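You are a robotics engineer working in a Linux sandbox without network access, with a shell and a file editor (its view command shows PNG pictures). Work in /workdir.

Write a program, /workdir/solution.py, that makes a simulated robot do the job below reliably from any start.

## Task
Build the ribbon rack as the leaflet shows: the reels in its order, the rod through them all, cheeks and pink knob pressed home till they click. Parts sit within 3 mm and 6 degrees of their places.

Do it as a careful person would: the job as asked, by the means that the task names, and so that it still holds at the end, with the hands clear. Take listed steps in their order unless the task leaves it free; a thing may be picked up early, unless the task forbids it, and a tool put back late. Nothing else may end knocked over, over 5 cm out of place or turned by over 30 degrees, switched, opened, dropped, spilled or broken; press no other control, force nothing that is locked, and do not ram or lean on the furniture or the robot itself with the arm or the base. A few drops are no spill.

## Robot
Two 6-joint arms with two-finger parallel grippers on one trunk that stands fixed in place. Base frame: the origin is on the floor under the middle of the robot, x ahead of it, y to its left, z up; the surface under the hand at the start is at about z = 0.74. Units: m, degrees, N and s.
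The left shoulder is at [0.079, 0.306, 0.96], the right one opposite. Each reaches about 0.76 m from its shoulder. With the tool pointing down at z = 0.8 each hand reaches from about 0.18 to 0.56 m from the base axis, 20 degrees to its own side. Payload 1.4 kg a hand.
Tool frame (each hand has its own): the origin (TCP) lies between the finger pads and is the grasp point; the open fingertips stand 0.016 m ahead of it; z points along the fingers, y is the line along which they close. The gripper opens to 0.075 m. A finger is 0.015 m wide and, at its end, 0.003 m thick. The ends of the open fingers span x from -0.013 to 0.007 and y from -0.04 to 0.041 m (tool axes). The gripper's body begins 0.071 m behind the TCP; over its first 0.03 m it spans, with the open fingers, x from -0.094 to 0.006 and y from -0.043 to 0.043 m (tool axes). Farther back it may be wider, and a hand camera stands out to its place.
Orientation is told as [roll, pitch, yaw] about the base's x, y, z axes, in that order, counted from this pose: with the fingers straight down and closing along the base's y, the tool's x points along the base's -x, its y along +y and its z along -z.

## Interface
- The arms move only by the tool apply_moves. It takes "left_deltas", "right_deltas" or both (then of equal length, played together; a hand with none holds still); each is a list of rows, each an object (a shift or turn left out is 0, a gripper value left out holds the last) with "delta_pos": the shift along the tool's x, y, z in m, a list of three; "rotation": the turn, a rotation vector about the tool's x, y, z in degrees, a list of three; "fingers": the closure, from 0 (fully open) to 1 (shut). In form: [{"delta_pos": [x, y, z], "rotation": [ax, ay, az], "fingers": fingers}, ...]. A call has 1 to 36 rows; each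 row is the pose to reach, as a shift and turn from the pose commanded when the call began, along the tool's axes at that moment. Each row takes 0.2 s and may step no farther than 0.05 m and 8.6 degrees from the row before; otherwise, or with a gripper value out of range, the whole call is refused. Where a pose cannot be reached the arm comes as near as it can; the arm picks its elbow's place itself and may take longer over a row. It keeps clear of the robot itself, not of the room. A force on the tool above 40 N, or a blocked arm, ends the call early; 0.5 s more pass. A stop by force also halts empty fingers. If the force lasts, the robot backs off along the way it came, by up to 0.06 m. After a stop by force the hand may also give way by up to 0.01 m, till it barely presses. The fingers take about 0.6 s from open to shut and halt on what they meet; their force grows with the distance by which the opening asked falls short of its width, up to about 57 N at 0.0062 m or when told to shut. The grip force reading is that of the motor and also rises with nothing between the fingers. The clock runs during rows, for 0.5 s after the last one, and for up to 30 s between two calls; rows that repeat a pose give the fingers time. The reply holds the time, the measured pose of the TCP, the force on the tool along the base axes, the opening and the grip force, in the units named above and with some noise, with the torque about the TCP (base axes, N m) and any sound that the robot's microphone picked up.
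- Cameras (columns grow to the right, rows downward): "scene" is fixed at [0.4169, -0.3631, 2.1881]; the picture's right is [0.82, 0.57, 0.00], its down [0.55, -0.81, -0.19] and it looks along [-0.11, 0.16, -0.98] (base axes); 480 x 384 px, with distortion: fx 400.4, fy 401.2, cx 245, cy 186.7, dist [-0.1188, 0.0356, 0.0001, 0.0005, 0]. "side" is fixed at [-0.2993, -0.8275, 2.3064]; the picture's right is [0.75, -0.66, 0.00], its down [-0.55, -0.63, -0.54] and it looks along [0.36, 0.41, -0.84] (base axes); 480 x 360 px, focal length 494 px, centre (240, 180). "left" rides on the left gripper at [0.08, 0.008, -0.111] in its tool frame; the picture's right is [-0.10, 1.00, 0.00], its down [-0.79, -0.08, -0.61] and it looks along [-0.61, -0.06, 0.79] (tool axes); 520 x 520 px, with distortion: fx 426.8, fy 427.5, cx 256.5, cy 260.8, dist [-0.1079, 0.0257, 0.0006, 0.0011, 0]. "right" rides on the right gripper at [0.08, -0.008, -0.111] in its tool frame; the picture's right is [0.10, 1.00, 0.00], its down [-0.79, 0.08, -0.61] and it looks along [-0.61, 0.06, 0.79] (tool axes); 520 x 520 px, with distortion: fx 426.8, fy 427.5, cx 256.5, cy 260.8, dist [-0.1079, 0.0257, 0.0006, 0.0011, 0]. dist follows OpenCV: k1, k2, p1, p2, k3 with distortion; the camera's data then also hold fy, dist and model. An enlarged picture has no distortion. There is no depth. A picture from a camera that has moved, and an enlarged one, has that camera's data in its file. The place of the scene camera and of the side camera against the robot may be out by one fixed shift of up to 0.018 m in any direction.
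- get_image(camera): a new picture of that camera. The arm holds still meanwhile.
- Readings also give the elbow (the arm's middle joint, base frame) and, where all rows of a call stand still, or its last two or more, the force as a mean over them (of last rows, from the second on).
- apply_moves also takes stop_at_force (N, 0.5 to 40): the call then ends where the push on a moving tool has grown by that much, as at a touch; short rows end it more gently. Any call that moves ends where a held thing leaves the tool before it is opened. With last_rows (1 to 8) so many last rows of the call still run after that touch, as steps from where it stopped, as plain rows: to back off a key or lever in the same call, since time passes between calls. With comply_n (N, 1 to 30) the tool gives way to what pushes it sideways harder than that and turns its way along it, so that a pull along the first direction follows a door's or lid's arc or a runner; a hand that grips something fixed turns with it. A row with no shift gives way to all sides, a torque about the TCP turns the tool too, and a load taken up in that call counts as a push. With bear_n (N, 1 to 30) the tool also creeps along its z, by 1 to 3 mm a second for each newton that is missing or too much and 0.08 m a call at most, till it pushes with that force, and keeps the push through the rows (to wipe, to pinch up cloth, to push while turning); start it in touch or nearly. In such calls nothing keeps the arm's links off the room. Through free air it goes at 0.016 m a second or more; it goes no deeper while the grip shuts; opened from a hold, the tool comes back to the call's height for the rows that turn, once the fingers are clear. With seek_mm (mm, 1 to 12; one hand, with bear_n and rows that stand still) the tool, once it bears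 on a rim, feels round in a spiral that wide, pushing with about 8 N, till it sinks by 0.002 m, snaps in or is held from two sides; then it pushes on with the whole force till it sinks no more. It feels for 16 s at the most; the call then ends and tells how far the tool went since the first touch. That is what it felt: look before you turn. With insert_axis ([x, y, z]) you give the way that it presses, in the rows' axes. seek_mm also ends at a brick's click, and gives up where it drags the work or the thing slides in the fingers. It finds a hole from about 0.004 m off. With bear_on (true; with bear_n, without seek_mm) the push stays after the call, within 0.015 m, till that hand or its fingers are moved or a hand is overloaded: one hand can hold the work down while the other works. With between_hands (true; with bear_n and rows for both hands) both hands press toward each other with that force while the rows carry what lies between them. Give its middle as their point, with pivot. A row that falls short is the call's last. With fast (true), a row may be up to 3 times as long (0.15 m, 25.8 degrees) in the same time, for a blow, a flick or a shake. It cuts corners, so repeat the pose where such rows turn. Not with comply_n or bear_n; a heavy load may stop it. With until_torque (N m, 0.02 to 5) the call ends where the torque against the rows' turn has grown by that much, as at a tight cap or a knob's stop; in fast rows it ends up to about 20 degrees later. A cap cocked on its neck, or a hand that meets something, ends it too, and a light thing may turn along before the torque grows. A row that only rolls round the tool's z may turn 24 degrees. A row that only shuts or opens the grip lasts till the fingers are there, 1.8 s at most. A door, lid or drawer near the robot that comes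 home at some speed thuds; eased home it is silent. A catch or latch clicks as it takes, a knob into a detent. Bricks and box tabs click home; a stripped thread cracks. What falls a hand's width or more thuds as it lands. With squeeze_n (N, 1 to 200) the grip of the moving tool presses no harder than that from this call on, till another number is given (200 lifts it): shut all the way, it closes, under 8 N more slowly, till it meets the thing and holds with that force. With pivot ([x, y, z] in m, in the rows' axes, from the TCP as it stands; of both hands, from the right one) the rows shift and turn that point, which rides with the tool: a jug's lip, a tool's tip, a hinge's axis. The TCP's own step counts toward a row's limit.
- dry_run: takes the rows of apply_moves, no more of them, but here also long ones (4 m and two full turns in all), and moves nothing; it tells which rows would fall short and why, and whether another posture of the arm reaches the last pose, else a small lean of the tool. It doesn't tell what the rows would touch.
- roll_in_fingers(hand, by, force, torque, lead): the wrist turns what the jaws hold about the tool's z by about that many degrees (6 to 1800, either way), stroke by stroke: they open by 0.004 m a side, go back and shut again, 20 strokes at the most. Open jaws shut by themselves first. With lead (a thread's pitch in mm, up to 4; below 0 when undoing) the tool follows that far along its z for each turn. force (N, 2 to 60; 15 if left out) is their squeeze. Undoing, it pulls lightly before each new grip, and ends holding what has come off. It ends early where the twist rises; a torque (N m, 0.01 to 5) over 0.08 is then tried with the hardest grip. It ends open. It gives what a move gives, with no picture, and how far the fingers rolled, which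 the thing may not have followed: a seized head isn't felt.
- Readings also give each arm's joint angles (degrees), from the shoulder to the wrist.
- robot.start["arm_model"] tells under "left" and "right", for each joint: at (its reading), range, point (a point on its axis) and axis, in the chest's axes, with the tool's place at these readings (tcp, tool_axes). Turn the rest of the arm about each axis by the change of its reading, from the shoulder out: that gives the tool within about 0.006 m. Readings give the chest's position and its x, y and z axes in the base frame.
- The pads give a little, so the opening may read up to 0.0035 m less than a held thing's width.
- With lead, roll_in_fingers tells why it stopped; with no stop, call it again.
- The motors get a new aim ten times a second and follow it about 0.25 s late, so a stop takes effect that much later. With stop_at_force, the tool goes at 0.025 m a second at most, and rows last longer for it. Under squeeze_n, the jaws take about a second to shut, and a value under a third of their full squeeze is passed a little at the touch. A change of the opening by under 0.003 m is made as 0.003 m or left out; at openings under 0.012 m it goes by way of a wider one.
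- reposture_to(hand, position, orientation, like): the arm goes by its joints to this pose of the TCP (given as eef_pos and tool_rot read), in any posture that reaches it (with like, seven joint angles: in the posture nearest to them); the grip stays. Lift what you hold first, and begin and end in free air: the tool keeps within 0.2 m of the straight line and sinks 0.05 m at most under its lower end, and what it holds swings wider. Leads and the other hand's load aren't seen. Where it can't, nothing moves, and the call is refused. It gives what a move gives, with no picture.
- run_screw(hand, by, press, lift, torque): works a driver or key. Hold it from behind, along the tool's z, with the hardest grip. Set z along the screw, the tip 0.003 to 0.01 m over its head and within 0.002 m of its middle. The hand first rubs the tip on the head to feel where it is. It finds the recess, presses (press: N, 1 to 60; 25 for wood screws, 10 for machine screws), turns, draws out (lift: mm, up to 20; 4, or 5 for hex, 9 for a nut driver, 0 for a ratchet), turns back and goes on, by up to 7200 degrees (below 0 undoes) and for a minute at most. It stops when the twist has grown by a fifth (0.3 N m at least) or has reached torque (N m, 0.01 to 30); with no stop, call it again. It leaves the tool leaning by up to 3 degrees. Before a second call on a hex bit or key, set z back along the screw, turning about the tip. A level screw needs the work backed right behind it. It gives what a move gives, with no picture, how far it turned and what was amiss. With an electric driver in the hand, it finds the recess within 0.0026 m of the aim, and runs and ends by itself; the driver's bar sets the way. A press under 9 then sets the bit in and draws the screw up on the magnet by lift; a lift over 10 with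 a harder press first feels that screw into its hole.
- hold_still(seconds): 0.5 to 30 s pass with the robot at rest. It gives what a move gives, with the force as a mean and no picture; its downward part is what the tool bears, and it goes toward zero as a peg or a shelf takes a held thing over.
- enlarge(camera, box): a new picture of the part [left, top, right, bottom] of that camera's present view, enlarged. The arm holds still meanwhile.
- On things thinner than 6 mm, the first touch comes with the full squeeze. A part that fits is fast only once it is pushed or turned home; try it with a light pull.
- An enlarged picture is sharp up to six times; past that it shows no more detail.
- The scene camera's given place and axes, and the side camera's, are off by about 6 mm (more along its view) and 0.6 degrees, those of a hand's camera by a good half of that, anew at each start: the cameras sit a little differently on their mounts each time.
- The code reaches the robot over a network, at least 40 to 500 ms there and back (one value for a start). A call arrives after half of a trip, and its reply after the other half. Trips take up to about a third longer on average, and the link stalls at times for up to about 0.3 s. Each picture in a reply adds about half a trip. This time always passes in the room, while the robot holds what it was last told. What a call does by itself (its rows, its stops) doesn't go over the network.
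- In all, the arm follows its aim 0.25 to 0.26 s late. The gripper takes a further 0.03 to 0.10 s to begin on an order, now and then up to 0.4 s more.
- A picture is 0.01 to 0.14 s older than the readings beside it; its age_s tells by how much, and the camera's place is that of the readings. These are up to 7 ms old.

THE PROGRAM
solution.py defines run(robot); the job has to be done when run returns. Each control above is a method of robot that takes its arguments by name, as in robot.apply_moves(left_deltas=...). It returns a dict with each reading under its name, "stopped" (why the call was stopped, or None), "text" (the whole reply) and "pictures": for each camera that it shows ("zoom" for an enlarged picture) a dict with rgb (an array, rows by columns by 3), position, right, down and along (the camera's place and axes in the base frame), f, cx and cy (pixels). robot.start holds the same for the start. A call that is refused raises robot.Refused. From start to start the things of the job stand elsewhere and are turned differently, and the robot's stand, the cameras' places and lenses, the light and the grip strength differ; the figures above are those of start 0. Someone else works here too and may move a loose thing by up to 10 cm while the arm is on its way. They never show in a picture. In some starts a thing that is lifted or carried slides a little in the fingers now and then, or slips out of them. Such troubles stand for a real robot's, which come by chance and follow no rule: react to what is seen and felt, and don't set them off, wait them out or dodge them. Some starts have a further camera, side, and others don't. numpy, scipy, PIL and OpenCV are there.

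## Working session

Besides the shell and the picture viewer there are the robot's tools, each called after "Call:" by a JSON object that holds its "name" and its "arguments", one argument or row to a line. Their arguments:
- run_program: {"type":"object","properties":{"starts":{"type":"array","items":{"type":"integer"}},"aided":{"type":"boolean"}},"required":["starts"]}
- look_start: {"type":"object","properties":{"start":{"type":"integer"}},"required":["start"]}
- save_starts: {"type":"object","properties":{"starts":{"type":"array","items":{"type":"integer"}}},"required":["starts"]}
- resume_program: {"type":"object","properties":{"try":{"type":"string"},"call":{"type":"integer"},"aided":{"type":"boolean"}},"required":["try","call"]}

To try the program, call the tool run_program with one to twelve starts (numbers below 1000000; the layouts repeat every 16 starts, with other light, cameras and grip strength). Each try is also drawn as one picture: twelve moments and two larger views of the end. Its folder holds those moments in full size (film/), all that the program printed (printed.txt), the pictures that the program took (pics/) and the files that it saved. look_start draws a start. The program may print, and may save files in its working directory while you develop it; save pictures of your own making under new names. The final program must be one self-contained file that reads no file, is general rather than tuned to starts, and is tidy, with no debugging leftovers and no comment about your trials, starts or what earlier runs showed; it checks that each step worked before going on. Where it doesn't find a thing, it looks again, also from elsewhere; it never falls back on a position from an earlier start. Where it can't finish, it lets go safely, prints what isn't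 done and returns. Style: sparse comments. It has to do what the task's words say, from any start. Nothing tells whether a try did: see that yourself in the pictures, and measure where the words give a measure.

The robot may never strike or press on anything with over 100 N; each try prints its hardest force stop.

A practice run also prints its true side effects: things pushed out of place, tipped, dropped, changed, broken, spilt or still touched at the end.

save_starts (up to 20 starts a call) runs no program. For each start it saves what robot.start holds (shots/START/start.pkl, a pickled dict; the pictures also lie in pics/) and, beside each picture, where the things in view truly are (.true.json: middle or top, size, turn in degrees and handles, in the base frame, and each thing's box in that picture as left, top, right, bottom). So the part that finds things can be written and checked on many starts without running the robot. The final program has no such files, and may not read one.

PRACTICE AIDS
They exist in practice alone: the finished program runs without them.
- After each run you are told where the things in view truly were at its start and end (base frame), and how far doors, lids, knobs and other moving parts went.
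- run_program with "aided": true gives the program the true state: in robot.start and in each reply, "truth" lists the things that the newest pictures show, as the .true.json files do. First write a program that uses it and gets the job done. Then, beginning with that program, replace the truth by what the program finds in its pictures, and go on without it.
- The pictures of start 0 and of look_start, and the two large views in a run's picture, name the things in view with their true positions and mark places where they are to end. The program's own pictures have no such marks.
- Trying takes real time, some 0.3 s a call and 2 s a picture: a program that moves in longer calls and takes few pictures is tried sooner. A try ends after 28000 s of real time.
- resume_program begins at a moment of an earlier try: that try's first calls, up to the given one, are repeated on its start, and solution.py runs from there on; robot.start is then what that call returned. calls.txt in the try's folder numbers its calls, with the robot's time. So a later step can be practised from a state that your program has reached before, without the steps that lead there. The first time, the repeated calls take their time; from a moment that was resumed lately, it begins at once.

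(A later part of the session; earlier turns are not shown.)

```bash
cd /workdir/dev; cat cell.py
```

```text
# ---------------------------------------------------------------- the work place

LIFT = 0.07 * Z
CARRY = 0.085
# A held part mostly stays as it was in the fingers, but it may have slid.
IN_HAND = [doubt((0.5, 0.15, 0.5), (0.2, 0.8, 0.2)), doubt((5, 0.5, 5), (1, 10, 1))] + 2 * [doubt((11, 0.5, 11), (1, 14, 1))]
SEATED, LAID, FALLEN = round_part(1, 1.2), doubt((2.5, 2.5, 0.5), (0.2, 0.2, 3)), doubt(3, 4)


def raised(T, mm):
    return at(z=mm) @ T


def poised(tool, mm):
    """A tool pose drawn back upward, in the plane of the fingers."""
    return pose(unit(Z - tool[:3, 1] * tool[2, 1]) * mm * MM) @ tool


def miss(goal, T):
    return np.linalg.norm(goal[:3, 3] - T[:3, 3]) / MM


def cheapest(options, otherwise):
    """The best of some (cost, ...), if any is possible."""
    options = [option for option in options if np.isfinite(option[0])]
    if not options:
        raise Setback(otherwise)
    return min(options, key=lambda option: option[0])


class Part(Thing):
    """seat is the part's place on the base, and entry the way from there to where it is set on, in mm."""

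    def __init__(self, name, solids, parent, local, errors, kind, seat, entry=(0, 0, 0)):
        super().__init__(parent.world, name, solids, parent, local, errors)
        self.kind, self.seat, self.entry = kind, seat, np.array(entry) * MM
        self.points, self.skin = wire(solids, 8), skin(solids, self.world.random)
        self.middle = self.skin[0].mean(0)
        self.fitted = self.clicked = self.lost = self.well_held = False
        self.presses = 0

    def ways(self, base):
        """Where the hand must be able to go from the seat. A cheek is tilted outward and back on its way in."""
        tilts = [0.03 * np.sign(self.seat[1, 3]) * base[:3, 1], -0.04 * base[:3, 0]] * (self.kind is CHEEK)
        return [LIFT + base[:3, :3] @ self.entry] + tilts

    def push(self, base):
        """The way in which the part is pressed."""
        return -base[:3, :3] @ unit(self.entry) if self.entry.any() else -Z

    def haul(self, spot):
        """The cost of carrying the part to a spot. Swinging a long part round takes it over the table's edge."""
        size = np.ptp(self.points[:, 1])
        return miss(spot, self.T) / 300 + 25 * size * np.linalg.norm(spot[:3, 1] - self.T[:3, 1]) ** 2

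    def pivot(self):
        return pose() if isinstance(self.parent, Hand) else pose(self.local[:3, 3])


class Cell(Rig):
    def __init__(self, robot):
        super().__init__(robot)
        world, away = self.world, flat(5, 0, 0)
        self.table = world.table
        self.base = Thing(world, 'base', base_solids(), self.table, away)
        frame = Thing(world, 'frame board', frame_board_solids(), self.table, away)
        reels = Thing(world, 'reel board', reel_board_solids(), self.table, away)
        self.stands = [self.base, frame, reels]
        self.cheeks = [Part(name + ' cheek', cheek_solids(), frame, at(60, side * 50, 53.3), doubt(0.5, 1), CHEEK,
                            at(0, side * SLOT_Y, AXIS_Z)) for name, side in (('right', -1), ('left', 1))]
        self.reels = [Part(colour + ' reel', reel_solids(colour), reels, at(*CRADLES[colour], 35), round_part(0.6, 1), REEL,
                           at(0, (2 - k) * PITCH, 47.8)) for k, colour in enumerate(ORDER)]
        self.rod = Part('rod', rod_solids(), frame, at(-90, 106.5, 34), round_part((0.7, 2, 0.5), 0.3), ROD,
                        at(0, 104.5, AXIS_Z), (0, 228, 0))
        self.knob = Part('knob', knob_solids(), frame, at(-12, -60, 24), round_part(1, 1), KNOB,
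                         at(0, -107, AXIS_Z), (0, -35, 0))
        self.parts = self.cheeks + self.reels + [self.rod, self.knob]
        self.outline = np.zeros((0, 2))
        self.setbacks = 0

    def other(self, hand):
        return self.right if hand is self.left else self.left

    # Going about

    def relief(self, *without):
        things = [t for t in self.stands + [p for p in self.parts if not p.lost] if t.parent not in self.hands]
        return Relief(self.table.T[2, 3], [t for t in things if t not in without], self.outline)

    def aloft(self, hand, tool):
        """The tool pose raised till the hand and its load pass over everything."""
        points = hand_points(float(OPENING))
        if hand.held:
            points = np.vstack([points, apply(hand.held.local, hand.held.points)])
        return pose(Z * max(0, self.table.T[2, 3] + CARRY - apply(tool, points)[:, 2].min())) @ tool

    def journey(self, hand, goal):
        """A joint path up, across at a safe height, and down to the goal."""
        path = hand.line(hand.q, self.aloft(hand, hand.T), 16)
        end = hand.nearest(self.aloft(hand, goal))
        count = int(max(np.abs(end - path[-1]).max() / (6 * DEG), miss(goal, hand.T) / 30)) + 1
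        for q in np.linspace(path[-1], end, count + 1)[1:]:
            path.append(hand.nearest(self.aloft(hand, hand.chain.forward(q + hand.offset))))
        return path + hand.line(path[-1], goal, 12)

    def park(self, *hands):
        goals = {hand: pose((0.25, hand.sign * 0.55, 0.95)) @ grip(hand.sign * 30) for hand in hands}
        paths = {hand: self.journey(hand, goal) for hand, goal in goals.items() if miss(goal, hand.T) > 40}
        if paths:
            self.follow(paths, rest=2)

    def travel(self, hand, goal, alone=True, **options):
        if alone:
            self.park(self.other(hand))
        self.follow({hand: self.journey(hand, goal)}, **options)

    def behold(self, hand, point, yaws, leans, reach, alone=True):
        """Takes a hand to where its camera has a point in the free part of its picture, reach mm off."""
        back = pose(-hand.mount[:3, 3] - reach * MM * unit([-0.36, 0, 1]))
        tools = np.array([pose(point) @ grip(yaw, lean) @ back for lean in leans for yaw in yaws])
        strain = hand.strain(tools)
        if np.isfinite(strain.min()):
            self.travel(hand, tools[strain.argmin()], alone)
        return self.picture(hand.camera)

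    # Looking

    def zoom(self, camera, centre, radius):
        view, seen = camera.overview, apply(inv(camera.T), centre)
        half = min(radius * MM * view.f[0] / abs(seen[2]), view.height / 2 - 1) * np.array([view.width / view.height, 1])
        middle = np.clip(view.project(seen), half, np.array([view.width, view.height]) - half)
        return self.picture(camera, np.r_[middle - half, middle + half])

    def track(self, view, thing):
        """Tracks a thing together with what it lies on and what lies on that. Returns its support."""
        stand = thing.parent if thing.parent in self.stands else thing
        self.world.track(view, [stand] + [part for part in stand.children() if not part.lost])
        return thing.support or 0

    def refit(self, view, thing, doubts, enough):
        """Tracks a thing under growing doubts till its support is enough. A far fit must be clearly better."""
        start, was, fits = self.world.state(), thing.local, []
        for errors in doubts:
            self.world.restore(start)
            thing.loosen(errors)
            support = self.track(view, thing)
            far = min(np.linalg.norm(gap_of(was, thing.local) / doubt(100, 70)), 0.22)
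            fits.append((support - (0.05 + far) * bool(fits), self.world.state()))
            if support > enough:
                break
        self.world.restore(max(fits, key=lambda fit: fit[0])[1])
        return (thing.support or 0) > FOUND

    def check(self, view, thing):
        if thing is self.rod and thing.fitted:
            thing = self.base  # little shows of the seated rod
        if not self.refit(view, thing, [np.zeros(6), 4 * thing.slack], 0.65):
            thing.lost = True
            raise Setback(f'the {thing.name} is not where it was')

    def look(self, hand, thing, doubts=IN_HAND):
        """Checks and corrects a thing with a hand's camera, and sees how the hand's load sits in the fingers."""
        view = self.picture(hand.camera)
        self.check(view, thing)
        if hand.held:
            self.refit(view, hand.held, doubts, 0.85)
        return view

    def pin(self, thing, camera, local, errors):
        """Sets a thing on the table where a camera saw it, so that it shares that camera's error."""
        thing.put(self.table, local, upright(3, 1))
        thing.loosen(upright(300, 30))
        G = thing.motion_on(camera)[[0, 1, 5]] / errors[[0, 1, 5], None]
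        self.world.update(G.T @ G, np.zeros(G.shape[1]))

    def from_above(self, point, reach):
        """A picture of a point by the camera of a free hand on that side."""
        hand = min(self.hands, key=lambda hand: bool(hand.held) - hand.sign * point[1])
        heading = np.degrees(np.arctan2(*(point - hand.chain.pillar)[1::-1]))
        return self.behold(hand, point, heading + np.array([0, 40, -40, 80, -80]), (0, -10, 15, 30, 45), reach)

    def outlooks(self):
        for camera in self.fixed:
            yield self.picture(camera)
        for y in (0, 0.3, -0.3):
            yield self.from_above(np.array([0.47, y, TABLE_Z]), 420)

    def locate(self, stand):
        for view in self.outlooks():
            place, score = likely_place(view, stand, np.arange(-60, 61, 6))
            say('candidate', stand.name, round(score * 100), place[:2, 3] * 1000, round(yaw_of(place) / DEG))  #dbg
            if score > 0.5:
                self.pin(stand, view.camera, place, upright(5, 3))
                self.track(view, stand)
                if self.track(self.zoom(view.camera, stand.T[:3, 3], 190), stand) > FOUND:
                    self.outline = np.vstack([self.outline, apply(stand.T, stand.solids[0].points)[:, :2]])
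                    return
        raise Setback(f'the {stand.name} is nowhere to be seen')

    def traces(self, part, relief):
        """Places where a lost part may be, with the clues to them: where it was, then wherever its colours show."""
        was = apply(part.T, part.middle)
        yield np.r_[was[:2], relief.top[relief.index(was)]], []
        tiles = [np.array([x, y, TABLE_Z]) for x in (0.36, 0.6) for y in np.arange(-0.6, 0.61, 0.24)]
        for camera in self.fixed + [None]:
            for tile in sorted(tiles, key=lambda tile: np.linalg.norm(tile - was)):
                if camera:
                    self.park(*self.hands)
                clues = [Clues(self.zoom(camera, tile, 190) if camera else self.from_above(tile, 400), part, relief)]
                place, score = resting_pose(part, clues, relief, clues[0].spots(4000))
                say('seek', part.name, tile[:2] * 1000, round(100 * score), place[:3, 3] * 1000, place[:3, 1] * 10);show_clues(clues, place)  #dbg
                if score > 0.15:
                    yield apply(place, part.middle), clues

    def seek(self, part):
        """Finds a lost part again and makes sure of it with a hand's camera."""
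        relief, last = self.relief(), (part.parent, part.local, part.slack)
        for point, clues in self.traces(part, relief):
            view = self.from_above(point, 340 if part is self.rod else 260)
            self.track(view, min(self.stands, key=lambda stand: miss(pose(point), stand.T)))
            close = Clues(view, part, relief)
            spots = np.vstack([close.spots(2000), point + self.world.random.normal(size=(2000, 3)) * 0.01])
            place, score = resting_pose(part, clues + [close], relief, spots)
            say('  close', round(100 * score), place[:3, 3] * 1000, place[:3, 1] * 10);show_clues([close], place)  #dbg
            part.lost = False
            for parent, local, errors in (last, (self.table, inv(self.table.T) @ place, FALLEN)):
                part.put(parent, local, errors)
                if self.track(view, part) > 0.6 and close.score(part.T[None])[0] > 0.6 * score and self.rests(part, relief):
                    say('  found', parent.name, part.T[:3, 3] * 1000, part.T[:3, 1] * 10)  #dbg
                    part.fitted = part.fitted and miss(part.on(self.base), part.seat) < 5
                    if part.fitted:
                        part.put(self.base, part.seat, SEATED)
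                    return
            part.put(*last)
            part.lost = True
        raise Setback(f'the {part.name} is nowhere to be seen')

    def rests(self, part, relief):
        points = apply(part.T, part.points)
        return (points[:, 2] - relief.top[relief.index(points)]).min() < 8 * MM

    def tell_ends(self, view, knob):
        """The knob's outline is alike both ways round; its hole shows as a dark middle."""
        eye = unit(view.camera.on(knob)[:3, 3])
        if abs(eye[1]) > 0.3:
            middle, rim = (view.colours(view.project(apply(knob.on(view.camera), MM * np.array(
                lathe([(12 * np.sign(eye[1]), radius)]))))).mean() for radius in (2, 8))
            say('  ends', eye[1] * 10, middle / rim * 10)  #dbg
            if (middle < 0.86 * rim) != (eye[1] > 0):
                knob.local = knob.local @ spin(Z, 180)
                raise Setback('the knob lies the other way round')

    def survey(self):
        self.park(*self.hands)
        for stand in self.stands:
            self.locate(stand)
        for hand in self.hands:
            if not hand.held:
                self.world.track(self.picture(hand.camera), [hand])
        for part in self.parts:
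            if part.lost and part.parent not in self.hands:
                self.seek(part)

    # Choosing grips

    def holds(self, hand, part, place, ways, relief=None, taking=True, push=None):
        """For each of the part's grips: the cost of holding it so at a place, and the best spin for that."""
        widths = part.kind.widths
        cost = rate(hand, place @ part.kind.holds, ways, relief, [opened(widths)] + [widths + 3] * taking, push)
        return cost.min(0), cost.argmin(0)

    def seat_costs(self, hand, part, base, relief=None):
        push = part.push(base) if part.kind.clicks else None
        return part.kind.seating + np.min([extra + self.holds(hand, part, base @ part.seat @ flip, part.ways(base), relief, False, push)[0]
                                           for flip, extra in part.kind.flips], 0)

    def pressing_grip(self, part, place, relief=None):
        """The cost, hand, hold and width of the best grip for pressing a part that sits at a place."""
        options = []
        for hand in self.hands_for(part):
            costs, spins = self.holds(hand, part, place, [LIFT], relief, push=part.push(place))
            costs += part.kind.costs + part.kind.seating
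            k = costs.argmin()
            options.append((costs[k], hand, part.kind.holds[spins[k], k], part.kind.widths[k]))
        return min(options, key=lambda option: option[0])

    def turned(self, hand, place, ways, flips, relief):
        """The cost of setting the held part at a place, and the turn that leaves it the same there and suits the hand."""
        part = hand.held
        turns = np.array([flip @ turn for flip, _ in flips for turn in part.kind.spins])
        cost = rate(hand, place @ turns @ inv(part.local), ways, relief, [opened(round(hand.gap))])
        cost += np.repeat([extra for _, extra in flips], len(part.kind.spins))
        return cost.min(), turns[cost.argmin()]

    def in_lane(self, points):
        """Whether points lie where the rod and the knob are led in."""
        x, y, _ = apply(inv(self.base.T), points).T / MM
        return ((np.abs(x) < 40) & (y > -190)).any()

    def spots(self, part, relief):
        """Some poses in which the part could be laid on a free, flat top."""
        random, spots = np.random.default_rng(self.setbacks), []
        high, low = relief.widen(12), -relief.widen(12, -relief.top)
        level = relief.within & (high - low < 1 * MM) & (high < self.table.T[2, 3] + 0.012)
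        for x, y in random.uniform(self.outline.min(0), self.outline.max(0), (20000, 2)):
            rest = part.kind.rests[random.integers(len(part.kind.rests))]
            yaw = random.uniform(-np.pi, np.pi) * random.choice((1, 0.3))
            index = relief.index(np.array([x, y]))
            if level[index] and len(spots) < 500:
                spot = flat(x, y, yaw, relief.top[index]) @ rest
                points = apply(spot, part.points)
                if level[relief.index(points)].all() and not (part is self.knob and self.in_lane(points)):
                    spots.append(spot)
        return spots

    def onward(self, part, spot, there, relief=None):
        """Each hand's grip costs at a spot, and the least cost of going on from there to the seat."""
        middle = {hand: self.holds(hand, part, spot, [LIFT], relief)[0] + part.kind.costs for hand in self.hands}
        return middle, min(min((middle[hand] + there[hand]).min(), 30 + middle[hand].min()) for hand in there)

    def route(self, part, direct=True):
        """The hand, hold and width with which to take a part, and whether that grip can seat it."""
        kind, relief = part.kind, self.relief(part)
        here = {hand: self.holds(hand, part, part.T, [LIFT], relief) for hand in self.hands}
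        there = {hand: self.seat_costs(hand, part, self.base.T, relief) + kind.costs for hand in self.hands_for(part)}

        def best(onward):
            costs = {hand: here[hand][0] + cost for hand, cost in onward.items()}
            hand = min(costs, key=lambda hand: costs[hand].min())
            k = costs[hand].argmin()
            return costs[hand][k], hand, kind.holds[here[hand][1][k], k], kind.widths[k]

        def by_way_of(spot, relief=None):
            middle, rest = self.onward(part, spot, there, relief)
            cost, *choice = best(middle)
            return cost + rest + 4 + part.haul(spot), *choice, False

        options = [(*best(there), True)] if direct else []
        if not direct or options[0][0] > 12:
            spots = sorted(self.spots(part, relief), key=lambda spot: by_way_of(spot)[0])
            options += [by_way_of(spot, relief) for spot in spots[:25]]
        cost, *choice = cheapest(options, f'no hand can take the {part.name}')
        say('route', part.name, round(options[0][0], 1), round(cost, 1), choice[0].name, tool_words(part.T @ choice[1]), choice[2], choice[3])  #dbg
        return choice

    def hands_for(self, part):
        return {self.rod: [self.left], self.knob: [self.right]}.get(part, self.hands)

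    # Taking and laying

    def grasp(self, hand, thing, hold, width, alone=True):
        self.travel(hand, poised(thing.T @ hold, 65), alone, gap=opened(width))
        view = self.look(hand, thing)
        if thing is self.knob:
            self.tell_ends(view, thing)
        for _ in range(3):
            self.move(hand, poised(thing.T @ hold, 32), 10)
            self.look(hand, thing)
            self.move(hand, thing.T @ hold, 6)
            say('  reach', mmdeg(gap_of(thing.T @ hold, hand.T)))  #dbg
            if miss(thing.T @ hold, hand.T) < 3.5:
                break
        hand.shut = True
        self.set_gap(hand, 0)
        say('grasped', thing.name, hand.gap, mmdeg(gap_of(thing.T @ hold, hand.T)))  #dbg
        if abs(hand.gap - width + 1) > 3.5:
            thing.lost = True
            raise Setback(f'the fingers missed the {thing.name}')

    def hold(self, hand, part, hold, width, alone=True):
        self.grasp(hand, part, hold, width, alone)
        if part.parent is not self.table:
            part.parent.loosen(upright(1.5, 0.7))
        local = part.on(hand)
        local[1, 3] = inv(hold)[1, 3]
        part.put(hand, local, doubt((1, 0.4, 1), 1))
        hand.held = part

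    def regrip(self, part):
        """Takes hold of a part where it sits in the rack."""
        _, hand, hold, width = cheapest([self.pressing_grip(part, part.T, self.relief(part))], f'the {part.name} is out of reach')
        say('regrip', part.name, _, tool_words(part.T @ hold))  #dbg
        self.hold(hand, part, hold, width, alone=not self.other(hand).held)
        return hand

    def withdraw(self, hand):
        """Lifts the held part clear, after drawing it out of the rack if it sticks in it."""
        part = hand.held
        if part.entry.any():
            offset = part.on(self.base)[:3, 3] - part.seat[:3, 3]
            share = offset @ part.entry / (part.entry @ part.entry)
            if -0.2 < share < 1 and np.hypot(offset[0], offset[2]) < 0.015 and part.on(self.base)[1, 1] > 0.95:
                self.move(hand, pose(part.T[:3, :3] @ part.entry * (1 - share)) @ hand.T, 5)
        self.move(hand, raised(hand.T, 18), 5, rest=0)

    def take(self, part, direct=True):
        hand, hold, width, part.well_held = self.route(part, direct)
        self.hold(hand, part, hold, width)
        part.fitted, part.clicked, part.presses = False, False, 0
        self.withdraw(hand)

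    def release(self, hand, *place):
        """Opens the fingers and draws them away; place is the (parent, pose, errors) in which their load is left."""
        part, hand.held = hand.held, None
        if part:
            part.put(*place)
        self.relax(hand)
        self.set_gap(hand, opened(hand.gap - 4))
        hand.shut = False
        hand.loosen(np.full(6, 0.2 * DEG))
        self.move(hand, poised(hand.T, 40), 8)

    def lay(self, hand):
        """Lays the held part down so that it can be taken on to its seat."""
        part, relief = hand.held, self.relief()
        there = {hand: self.seat_costs(hand, part, self.base.T, relief) + part.kind.costs for hand in self.hands_for(part)}

        def by_way_of(spot, relief=None, drop=0):
            cost, turn = self.turned(hand, raised(spot, drop), [LIFT], part.kind.flips[:1], relief)
            if np.isfinite(cost):
                cost += min(self.onward(part, spot, there, relief)[1], 60) + part.haul(spot) + drop
            return cost, spot @ turn

        spots = sorted(self.spots(part, relief), key=lambda spot: by_way_of(spot)[0])
        cost, spot = cheapest([by_way_of(spot, relief, drop) for spot in spots[:40] for drop in (2, 7, 15)],
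                              f'there is no place to lay the {part.name}')
        say('lay', part.name, round(cost, 1), spot[:3, 3] * 1000, spot[:3, 1] * 10, tool_words(spot @ inv(part.local)))  #dbg
        below = min(self.stands, key=lambda stand: miss(spot, stand.T))
        spot = inv(below.T) @ spot

        def tool(height):
            return raised(below.T @ spot @ inv(part.local), height)

        self.travel(hand, tool(30))
        view = self.picture(hand.camera)
        self.track(view, below)
        self.refit(view, part, IN_HAND, 0.85)
        self.move(hand, tool(8), 6, rest=0)
        self.feed(hand, [(tool(-4), 0 * Z)], 2)
        laid = inv(self.table.T) @ below.T @ spot
        laid[:2, 3] = part.on(self.table)[:2, 3]
        self.release(hand, self.table, laid, LAID)
        self.look(hand, part)
        say('laid', part.name, mmdeg(gap_of(below.T @ spot, part.T)))  #dbg

    def fetch(self, part):
        """Gets a part into a hand, in a grip that can seat it."""
        for _ in range(5):
            for hand in self.hands:
                if hand.held is part and part.well_held:
                    return hand
                if hand.held:
                    self.lay(hand)
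            self.take(part)
        raise Setback(f'no grip on the {part.name} suits its place')
```

```bash
cd /workdir/dev; cat arm.py room.py
```

```text
# ---------------------------------------------------------------- moving soft arms

FRICTION = np.radians([0.62, 0.6, 0.95, 1.25, 1.3, 0.75])
FRICTION_PER_METRE = np.radians([0, 2.7, 0, 0, 0, 0])
BACKLASH = np.radians([0.2, 0.11, 0.04, 0.07, 0.12, 0.02])
SAG = np.radians([0, -0.27, -0.08, 0, 0, 0])
STIFFNESS = np.array([80.0, 80, 80, 10, 10, 10])
OPENING = 75


class Setback(Exception):
    """A step that did not work out."""


class Hand(Thing):
    """The true joint angles are q + offset. A moving joint trails its aim by sag + way * friction."""

    def __init__(self, world, side, start):
        self.chain = Chain(start['arm_model'][side], pose(start['chest position']))
        self.sign = 1 if side == 'left' else -1
        self.q = np.radians(start[side + '_joint angles'])[JOINTS]
        self.aim, self.offset, self.way = self.q, np.zeros(6), np.zeros(6)
        self.sag, self.rubbing = SAG, FRICTION
        self.held, self.shut = None, False
        super().__init__(world, side, errors=np.radians([1.3, 1.3, 1.3, 1.8, 1.8, 2.5]))
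        self.read(start)
        self.aim = self.reading
        self.mount = inv(self.chain.forward(self.reading)) @ View(start['pictures'][side]).T
        self.camera = Thing(world, side, parent=self, local=self.mount, errors=doubt((2.3, 2.3, 4), 0.22))
        self.camera.overview = View(start['pictures'][side], self.camera)

    @property
    def T(self):
        return self.chain.forward(self.q + self.offset)

    def motion(self):
        _, axes, points = self.chain.frames(self.q + self.offset)
        M = np.zeros((6, len(self.world.P)))
        M[:, self.slot] = np.vstack([np.cross(points, axes).T, axes.T])
        return M

    def shift(self, step):
        self.offset = self.offset + step

    def note(self, reading):
        self.reading = self.chain.solve(reading)
        q = self.reading - BACKLASH * np.tanh((self.aim - self.reading) / (0.3 * DEG))
        self.loosen(0.3 * DEG * np.sqrt(min(1, np.abs(q - self.q).max() / (15 * DEG))) * np.ones(6))
        self.q = q

    def read(self, reply):
        rotation = Rotation.from_euler('xyz', reply[self.name + '_tool_rot'], degrees=True).as_matrix() @ DOWNWARD
        self.note(pose(reply[self.name + '_eef_pos'], rotation))
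        self.gap = reply[self.name + '_finger_gap'] / MM
        self.solids = hand_solids(round(self.gap * 2) / 2, self.sign)

    def emptied(self):
        return bool(self.held) and self.gap < 6

    def room(self, q):
        """Degrees left to the nearest limit; the elbow is kept well bent."""
        room = np.minimum(q - self.chain.limits[:, 0], self.chain.limits[:, 1] - q) / DEG
        return np.minimum(room.min(-1), (q[..., 2] / DEG - 32) / 2)

    def strain(self, goals):
        """The cost of how near each pose takes the joints to their limits, and the camera to the trunk."""
        room = self.room(self.chain.postures(goals) - self.offset)
        ahead, aside, above = np.moveaxis(np.abs((goals @ self.mount[:, 3])[..., :3]) - np.abs(self.chain.pillar), -1, 0)
        off_trunk = np.hypot(ahead, np.maximum(aside, 0)) / MM - np.where(above > -0.03, 110, 135)
        cost = (np.maximum(18 - room, 0) / 8) ** 2 + (np.maximum(30 - off_trunk, 0) / 12) ** 2
        return np.where((room > 5) & (off_trunk > 0), cost, np.inf)

    def softness(self, goals, way):
        """By how many mm the aim must lead the tool for each newton of a push along a way."""
        J = self.chain.jacobian(self.chain.postures(goals))
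        return np.linalg.norm(J @ (way @ J / STIFFNESS)[..., None], axis=(-2, -1)) / MM

    def nearest(self, goals):
        low, high = self.chain.limits.T + [[2.5 * DEG], [-2.5 * DEG]]
        return np.clip(self.chain.postures(goals) - self.offset, low, high)

    def line(self, start, goal, step):
        """Joint readings that lead from the readings start to the goal in a straight line."""
        here = self.chain.forward(start + self.offset)
        gap = gap_of(here, goal)
        count = int(max(np.linalg.norm(gap[:3]) / (step * MM), np.linalg.norm(gap[3:]) / (min(6, 0.6 * step) * DEG))) + 1
        path = self.nearest(np.array([here @ nudge(gap * k / count) for k in range(1, count + 1)]))
        return list(path + start + self.offset - self.chain.postures(here))

    def friction(self, q):
        return self.rubbing + FRICTION_PER_METRE * self.chain.reach(q)

    def aims(self, path):
        """Aims that lead each joint along a path by as much as its friction holds it back."""
        way = np.clip((self.aim - self.q - self.sag) / self.friction(self.q), -1, 1)
        stuck, aims = self.q, []
        for q, following in zip(path, list(path[1:]) + [path[-1]]):
            moving = np.abs(following - stuck) > 0.12 * DEG
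            way, stuck = np.where(moving, np.sign(following - stuck), way), np.where(moving, q, stuck)
            aims.append(q + self.sag + way * self.friction(q))
        self.way = way
        return aims

    def learn(self, pace):
        """Corrects sag and friction by where the joints have come to rest, unless something held them up."""
        error = self.aim - self.q - self.sag - self.way * self.friction(self.q)
        say('     lag', self.name, error / DEG * 10, pace / DEG * self.way)  #dbg
        if np.abs(error).max() < 1.2 * DEG:
            error = 0.12 * error * ((0.08 * DEG < pace) & (pace < 1.5 * DEG))
            self.sag, self.rubbing = self.sag + error, self.rubbing + error * self.way

    def give(self, force):
        """How far the aim must lie beyond the joints for the tool to push with this force."""
        return force @ self.chain.jacobian(self.q + self.offset) / STIFFNESS

    def rise(self):
        """By how many mm the free tool rises for each newton of a push along x, y and z."""
        return self.give(np.eye(3)) @ self.chain.jacobian(self.q + self.offset)[2] / MM

    def within_limits(self, aims):
        return np.clip(aims, *(self.chain.limits + [0.5 * DEG, -0.5 * DEG]).T)

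    def rows(self, aims):
        origin = self.chain.forward(self.aim)
        gaps = [gap_of(origin, self.chain.forward(aim)) for aim in aims]
        return [{'delta_pos': gap[:3].tolist(), 'rotation': np.degrees(gap[3:]).tolist()} for gap in gaps]

    def stride(self, a, b):
        gap = gap_of(self.chain.forward(a), self.chain.forward(b))
        return max(np.linalg.norm(gap[:3]) / 0.045, np.linalg.norm(gap[3:]) / (7.8 * DEG))


class Rig:
    def __init__(self, robot):
        self.robot, self.world = robot, World()
        self.left, self.right = self.hands = [Hand(self.world, side, robot.start) for side in ('left', 'right')]
        self.fixed, self.clicks = [], [0]
        for name in ('scene', 'side'):
            if name in robot.start['pictures']:
                camera = Thing(self.world, name, local=View(robot.start['pictures'][name]).T, errors=doubt(11, 0.5))
                camera.overview = View(robot.start['pictures'][name], camera)
                self.fixed.append(camera)

    def ask(self, control, **arguments):
        """Calls the robot and keeps count of the clicks. A pop undoes one."""
        try:
            reply = getattr(self.robot, control)(**arguments)
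        except self.robot.Refused as refusal:
            raise Setback(refusal) from None
        for sound in re.findall('snap|click|pop', str(reply.get('heard'))):
            self.clicks.append(self.clicks[-1] + (-1 if sound == 'pop' else 1))
        return reply

    def picture(self, camera, region=None):
        if region is None:
            view = View(self.ask('get_image', camera=camera.name)['pictures'][camera.name], camera)
        else:
            view = View(self.ask('enlarge', camera=camera.name, box=[int(b) for b in region])['pictures']['zoom'], camera)
        if camera.parent:
            camera.parent.note(view.T @ inv(camera.parent.mount))
        return view

    def play(self, plans, rest=3, gap=None):
        """Plays lists of joint aims, one for each hand; gap is the opening to ask of their fingers."""
        count = max(len(aims) for aims in plans.values())
        plans = {hand: [hand.aim] + list(aims) + [aims[-1]] * (count - len(aims) + rest) for hand, aims in plans.items()}
        rows = {hand: [] for hand in plans}
        for k in range(count + rest):
            parts = int(max(hand.stride(*aims[k:k + 2]) for hand, aims in plans.items())) + 1
            for hand, aims in plans.items():
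                rows[hand] += list(np.linspace(aims[k], aims[k + 1], parts + 1)[1:])
        fingers = {} if gap is None else {'fingers': float(np.clip(1 - gap / OPENING, 0, 1))}
        for first in range(0, max(map(len, rows.values())), 36):
            self.send({hand: hand.within_limits(aims[first:first + 36]) for hand, aims in rows.items()}, fingers)

    def send(self, plans, fingers):
        reply = self.ask('apply_moves', **{hand.name + '_deltas': [dict(row, **fingers) for row in hand.rows(aims)]
                                           for hand, aims in plans.items()})
        for hand in self.hands:
            hand.read(reply)
        for hand, aims in plans.items():
            hand.aim = aims[-1]
        if reply['stopped'] or 'out of reach' in reply['text']:
            short = max(np.abs(hand.aim - hand.q).max() for hand in plans) > 2.5 * DEG
            for hand in plans:
                self.reset(hand, reply)
            if reply['stopped'] or short:
                raise Setback(reply['stopped'] or 'a pose was out of reach')
        for hand in self.hands:
            if hand.emptied():
                raise Setback(f'the {hand.held.name} has left the fingers')

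    def reset(self, hand, reply):
        """After a stop the robot's aim is unknown; this sets it to where the hand is."""
        hand.aim = hand.reading
        with suppress(Setback):
            hand.read(self.ask('reposture_to', hand=hand.name, position=list(reply[hand.name + '_eef_pos']),
                               orientation=list(reply[hand.name + '_tool_rot']), like=list(reply[hand.name + '_joint angles'])))

    def follow(self, paths, rest=3, gap=None):
        """Takes hands along joint paths through free air."""
        tails = {hand: ([hand.q] + path)[-4:] for hand, path in paths.items()}
        self.play({hand: hand.aims(path) for hand, path in paths.items()}, rest, gap)
        for hand, tail in tails.items():
            if rest >= 3:
                hand.learn(np.abs(tail[-1] - tail[0]) / (len(tail) - 1))

    def move(self, hand, goal, step, **options):
        self.follow({hand: hand.line(hand.q, goal, step)}, **options)

    def feed(self, hand, stages, step, **options):
        """Leads a hand through stages of (pose, force to push with), in touch with the work."""
        path, forces = [hand.q], [np.zeros(3)]
        for goal, force in stages:
            leg = hand.line(path[-1], goal, step)
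            path += leg
            forces += list(np.linspace(forces[-1], force, len(leg) + 1)[1:])
        self.play({hand: hand.aims(path[1:]) + hand.give(np.array(forces[1:]))}, **options)

    def relax(self, *hands):
        self.play({hand: np.linspace(hand.aim, hand.q + hand.sag, 4)[1:] for hand in hands}, rest=0)

    def set_gap(self, hand, gap):
        self.play({hand: [hand.aim]}, rest=2, gap=gap)


# ---------------------------------------------------------------- room for the hands

GRID = 1.5 * MM


def cells(points):
    return np.rint((points[..., :2] - AREA[:, 0]) / GRID).astype(np.int32)


def wire(solids, spacing):
    """Points along the edges of solids."""
    return np.concatenate([np.linspace(a, b, int(np.linalg.norm(b - a) / (spacing * MM)) + 2)
                           for solid in solids for a, b in solid.ends])


@lru_cache(maxsize=None)
def hand_points(gap):
    fingers = hand_solids(gap, 1)[:6]
    body = [Solid(box((-100, 12), both(max(54, gap / 2 + 31)), (-95, -58)), 'hand'),
            Solid(box((0, 112), both(28), (-148, -100)), 'hand'), Solid(box((-90, 2), both(46), (-215, -95)), 'hand')]
    points = np.vstack([wire(fingers[::3], 3), wire(fingers, 9), wire(body, 14)])
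    return np.unique(points.round(4), axis=0).astype(np.float32)


class Relief:
    """The height of all that stands on the table. Beyond the work place it rises, for the leaflet."""

    def __init__(self, table, things, outline):
        x, y = np.meshgrid(*(np.arange(*span, GRID) for span in AREA), indexing='ij')
        walls = ConvexHull(outline).equations
        outside = [a * x + b * y + c for a, b, c in walls]
        self.within = np.max(outside, 0) < 0.005
        beyond = np.max([out for out, wall in zip(outside, walls) if wall[0] > 0.7], 0)
        self.top = (table + 1.4 * np.maximum(beyond - 0.03, 0)).astype(np.float32)
        for thing in things:
            for solid in thing.solids:
                corners = np.maximum(cells(apply(thing.T, solid.points)), 0)
                part = tuple(slice(low, high + 1) for low, high in zip(corners.min(0), corners.max(0)))
                a, b, c, d = (solid.planes @ inv(thing.T)).T[..., None, None]
                z = -(a * x[part] + b * y[part] + d) / np.where(np.abs(c) < 1e-6, 1e-6, c)
                top, bottom = np.where(c > -1e-6, z, np.inf).min(0), np.where(c > -1e-6, -np.inf, z).max(0)
                self.top[part] = np.maximum(self.top[part], np.where(top > bottom, top, 0))
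        self.widened = [self.widen(margin) + margin * MM for margin in (1.5, 3, 6)]

    def widen(self, mm, image=None):
        size = 2 * round(mm * MM / GRID) + 1
        return cv2.dilate(self.top if image is None else image, cv2.getStructuringElement(cv2.MORPH_ELLIPSE, (size, size)))

    def index(self, points):
        return tuple(np.moveaxis(np.clip(cells(points), 0, np.array(self.top.shape) - 1), -1, 0))

    def crowding(self, poses, points):
        """The cost of how near these points come to anything, for each pose."""
        points = carried(poses, points)
        index = self.index(points)
        touched = [(points[..., 2] < heights[index]).any(1) for heights in self.widened]
        return np.select(touched, [np.inf, 4, 1], 0)


# ---------------------------------------------------------------- ways to hold a part

def grip(yaw=0, lean=0):
    """Fingers down, turned by yaw and leant away from the camera."""
    return spin(Z, yaw) @ spin(Y, -lean) @ pose(rotation=DOWNWARD)


def fan(middle, yaws, width, depths, leans=range(-180, 180, 5)):
    """Grips round one closing axis as (pose, width, cost); depths tell what holding further back costs."""
    return [(at(*middle) @ grip(yaw, lean) @ at(z=-depth), width, cost)
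            for yaw in yaws for lean in leans for depth, cost in depths.items()]


class Kind:
    """How a part can be held, which turns leave it as it is, and how it lies on a flat top."""

    def __init__(self, grips, spins=(0,), flips=False, clicks=False, rests=()):
        self.grips, self.widths, self.costs = (np.array(column) for column in zip(*grips))
        self.spins = np.array([spin(Y, angle) for angle in spins])
        self.holds = self.spins[:, None] @ self.grips
        self.flips = [(pose(), 0)] + [(spin(Z, 180), 2.5)] * flips
        self.rests, self.clicks, self.seating = rests, clicks, 0


ROUND = range(0, 360, 10)
CHEEK = Kind(fan((0, 0, 6), (0, 180), 9.8, {0: 0, 6: 1}) + fan((0, 0, -9), (90, -90), 48, {0: 1.5, 6: 1.5, 13: 2.5, 17.5: 4}),
             flips=True, clicks=True, rests=[at(z=43)] + [rest for a in (90, -90) for rest in (at(z=4.9) @ spin(X, a), at(z=24) @ spin(Y, a))])
REEL = Kind(fan((0, 0, 0), (90,), 51, {6: 0}), ROUND, flips=True, rests=[at(z=26)] + [at(z=15.1) @ spin(X, a) for a in (90, -90)])
ROD = Kind(fan((0, 7, 0), (90,), 24, {5: 0, 8: 1, 10.5: 2}) + fan((0, -100, 0), (90,), 10, {5: 0, 12: 1}), ROUND,
           rests=[at(z=11.7) @ spin(X, 1.9)])
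KNOB = Kind(fan((0, -4, 0), (90,), 24, {5: 0, 8: 0.5, 10.5: 1.5})
            + fan((0, 0, 0), (0, 180), 24, {6: 1, 13: 1.5}, range(-20, 50, 5)),
            ROUND, clicks=True, rests=[at(z=12)] + [at(z=12) @ spin(X, a) for a in (90, -90)])
CHEEK.seating = np.where(CHEEK.widths > 20, 12, 0)
# Rod and knob are set on with the fingers leaning toward the rack: the camera sees the way, and the wrist can push.
ROD.seating = np.where((ROD.grips[:, 1, 0] > 0.7) & (ROD.grips[:, 1, 2] < -0.4) & (ROD.widths > 20), 0, np.inf)
KNOB.seating = np.where((KNOB.grips[:, 1, 0] < -0.7) & (KNOB.grips[:, 1, 2] > 0.4), 0, np.inf)


def rate(hand, tools, ways, relief=None, gaps=(), push=None):
    """The cost of each tool pose, from which the hand must be able to go the given ways, with its fingers at each of the gaps."""
    lean, slope = -np.arcsin(np.clip(tools[..., 2, 0], -1, 1)) / DEG, np.abs(tools[..., 2, 1])
    cost = np.where((tools[..., 2, 2] < -0.5) & (slope < 0.6), ((lean - 15) / 30) ** 2 + (slope / 0.25) ** 2, np.inf)
    able = np.isfinite(cost)
    cost[able] += np.max([hand.strain(pose(way) @ tools[able]) for way in [0 * Z] + ways], 0)
    if push is not None:
        able = np.isfinite(cost)
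        cost[able] += (np.maximum(hand.softness(tools[able], push) - 4.4, 0) / 0.6) ** 2
    for widths in gaps if relief else ():
        for gap in np.unique(widths):
            able = np.isfinite(cost) & (widths == gap)
            cost[able] += relief.crowding(tools[able], hand_points(float(gap)))
    return cost


def opened(width):
    return np.minimum(width + 20, OPENING)
```

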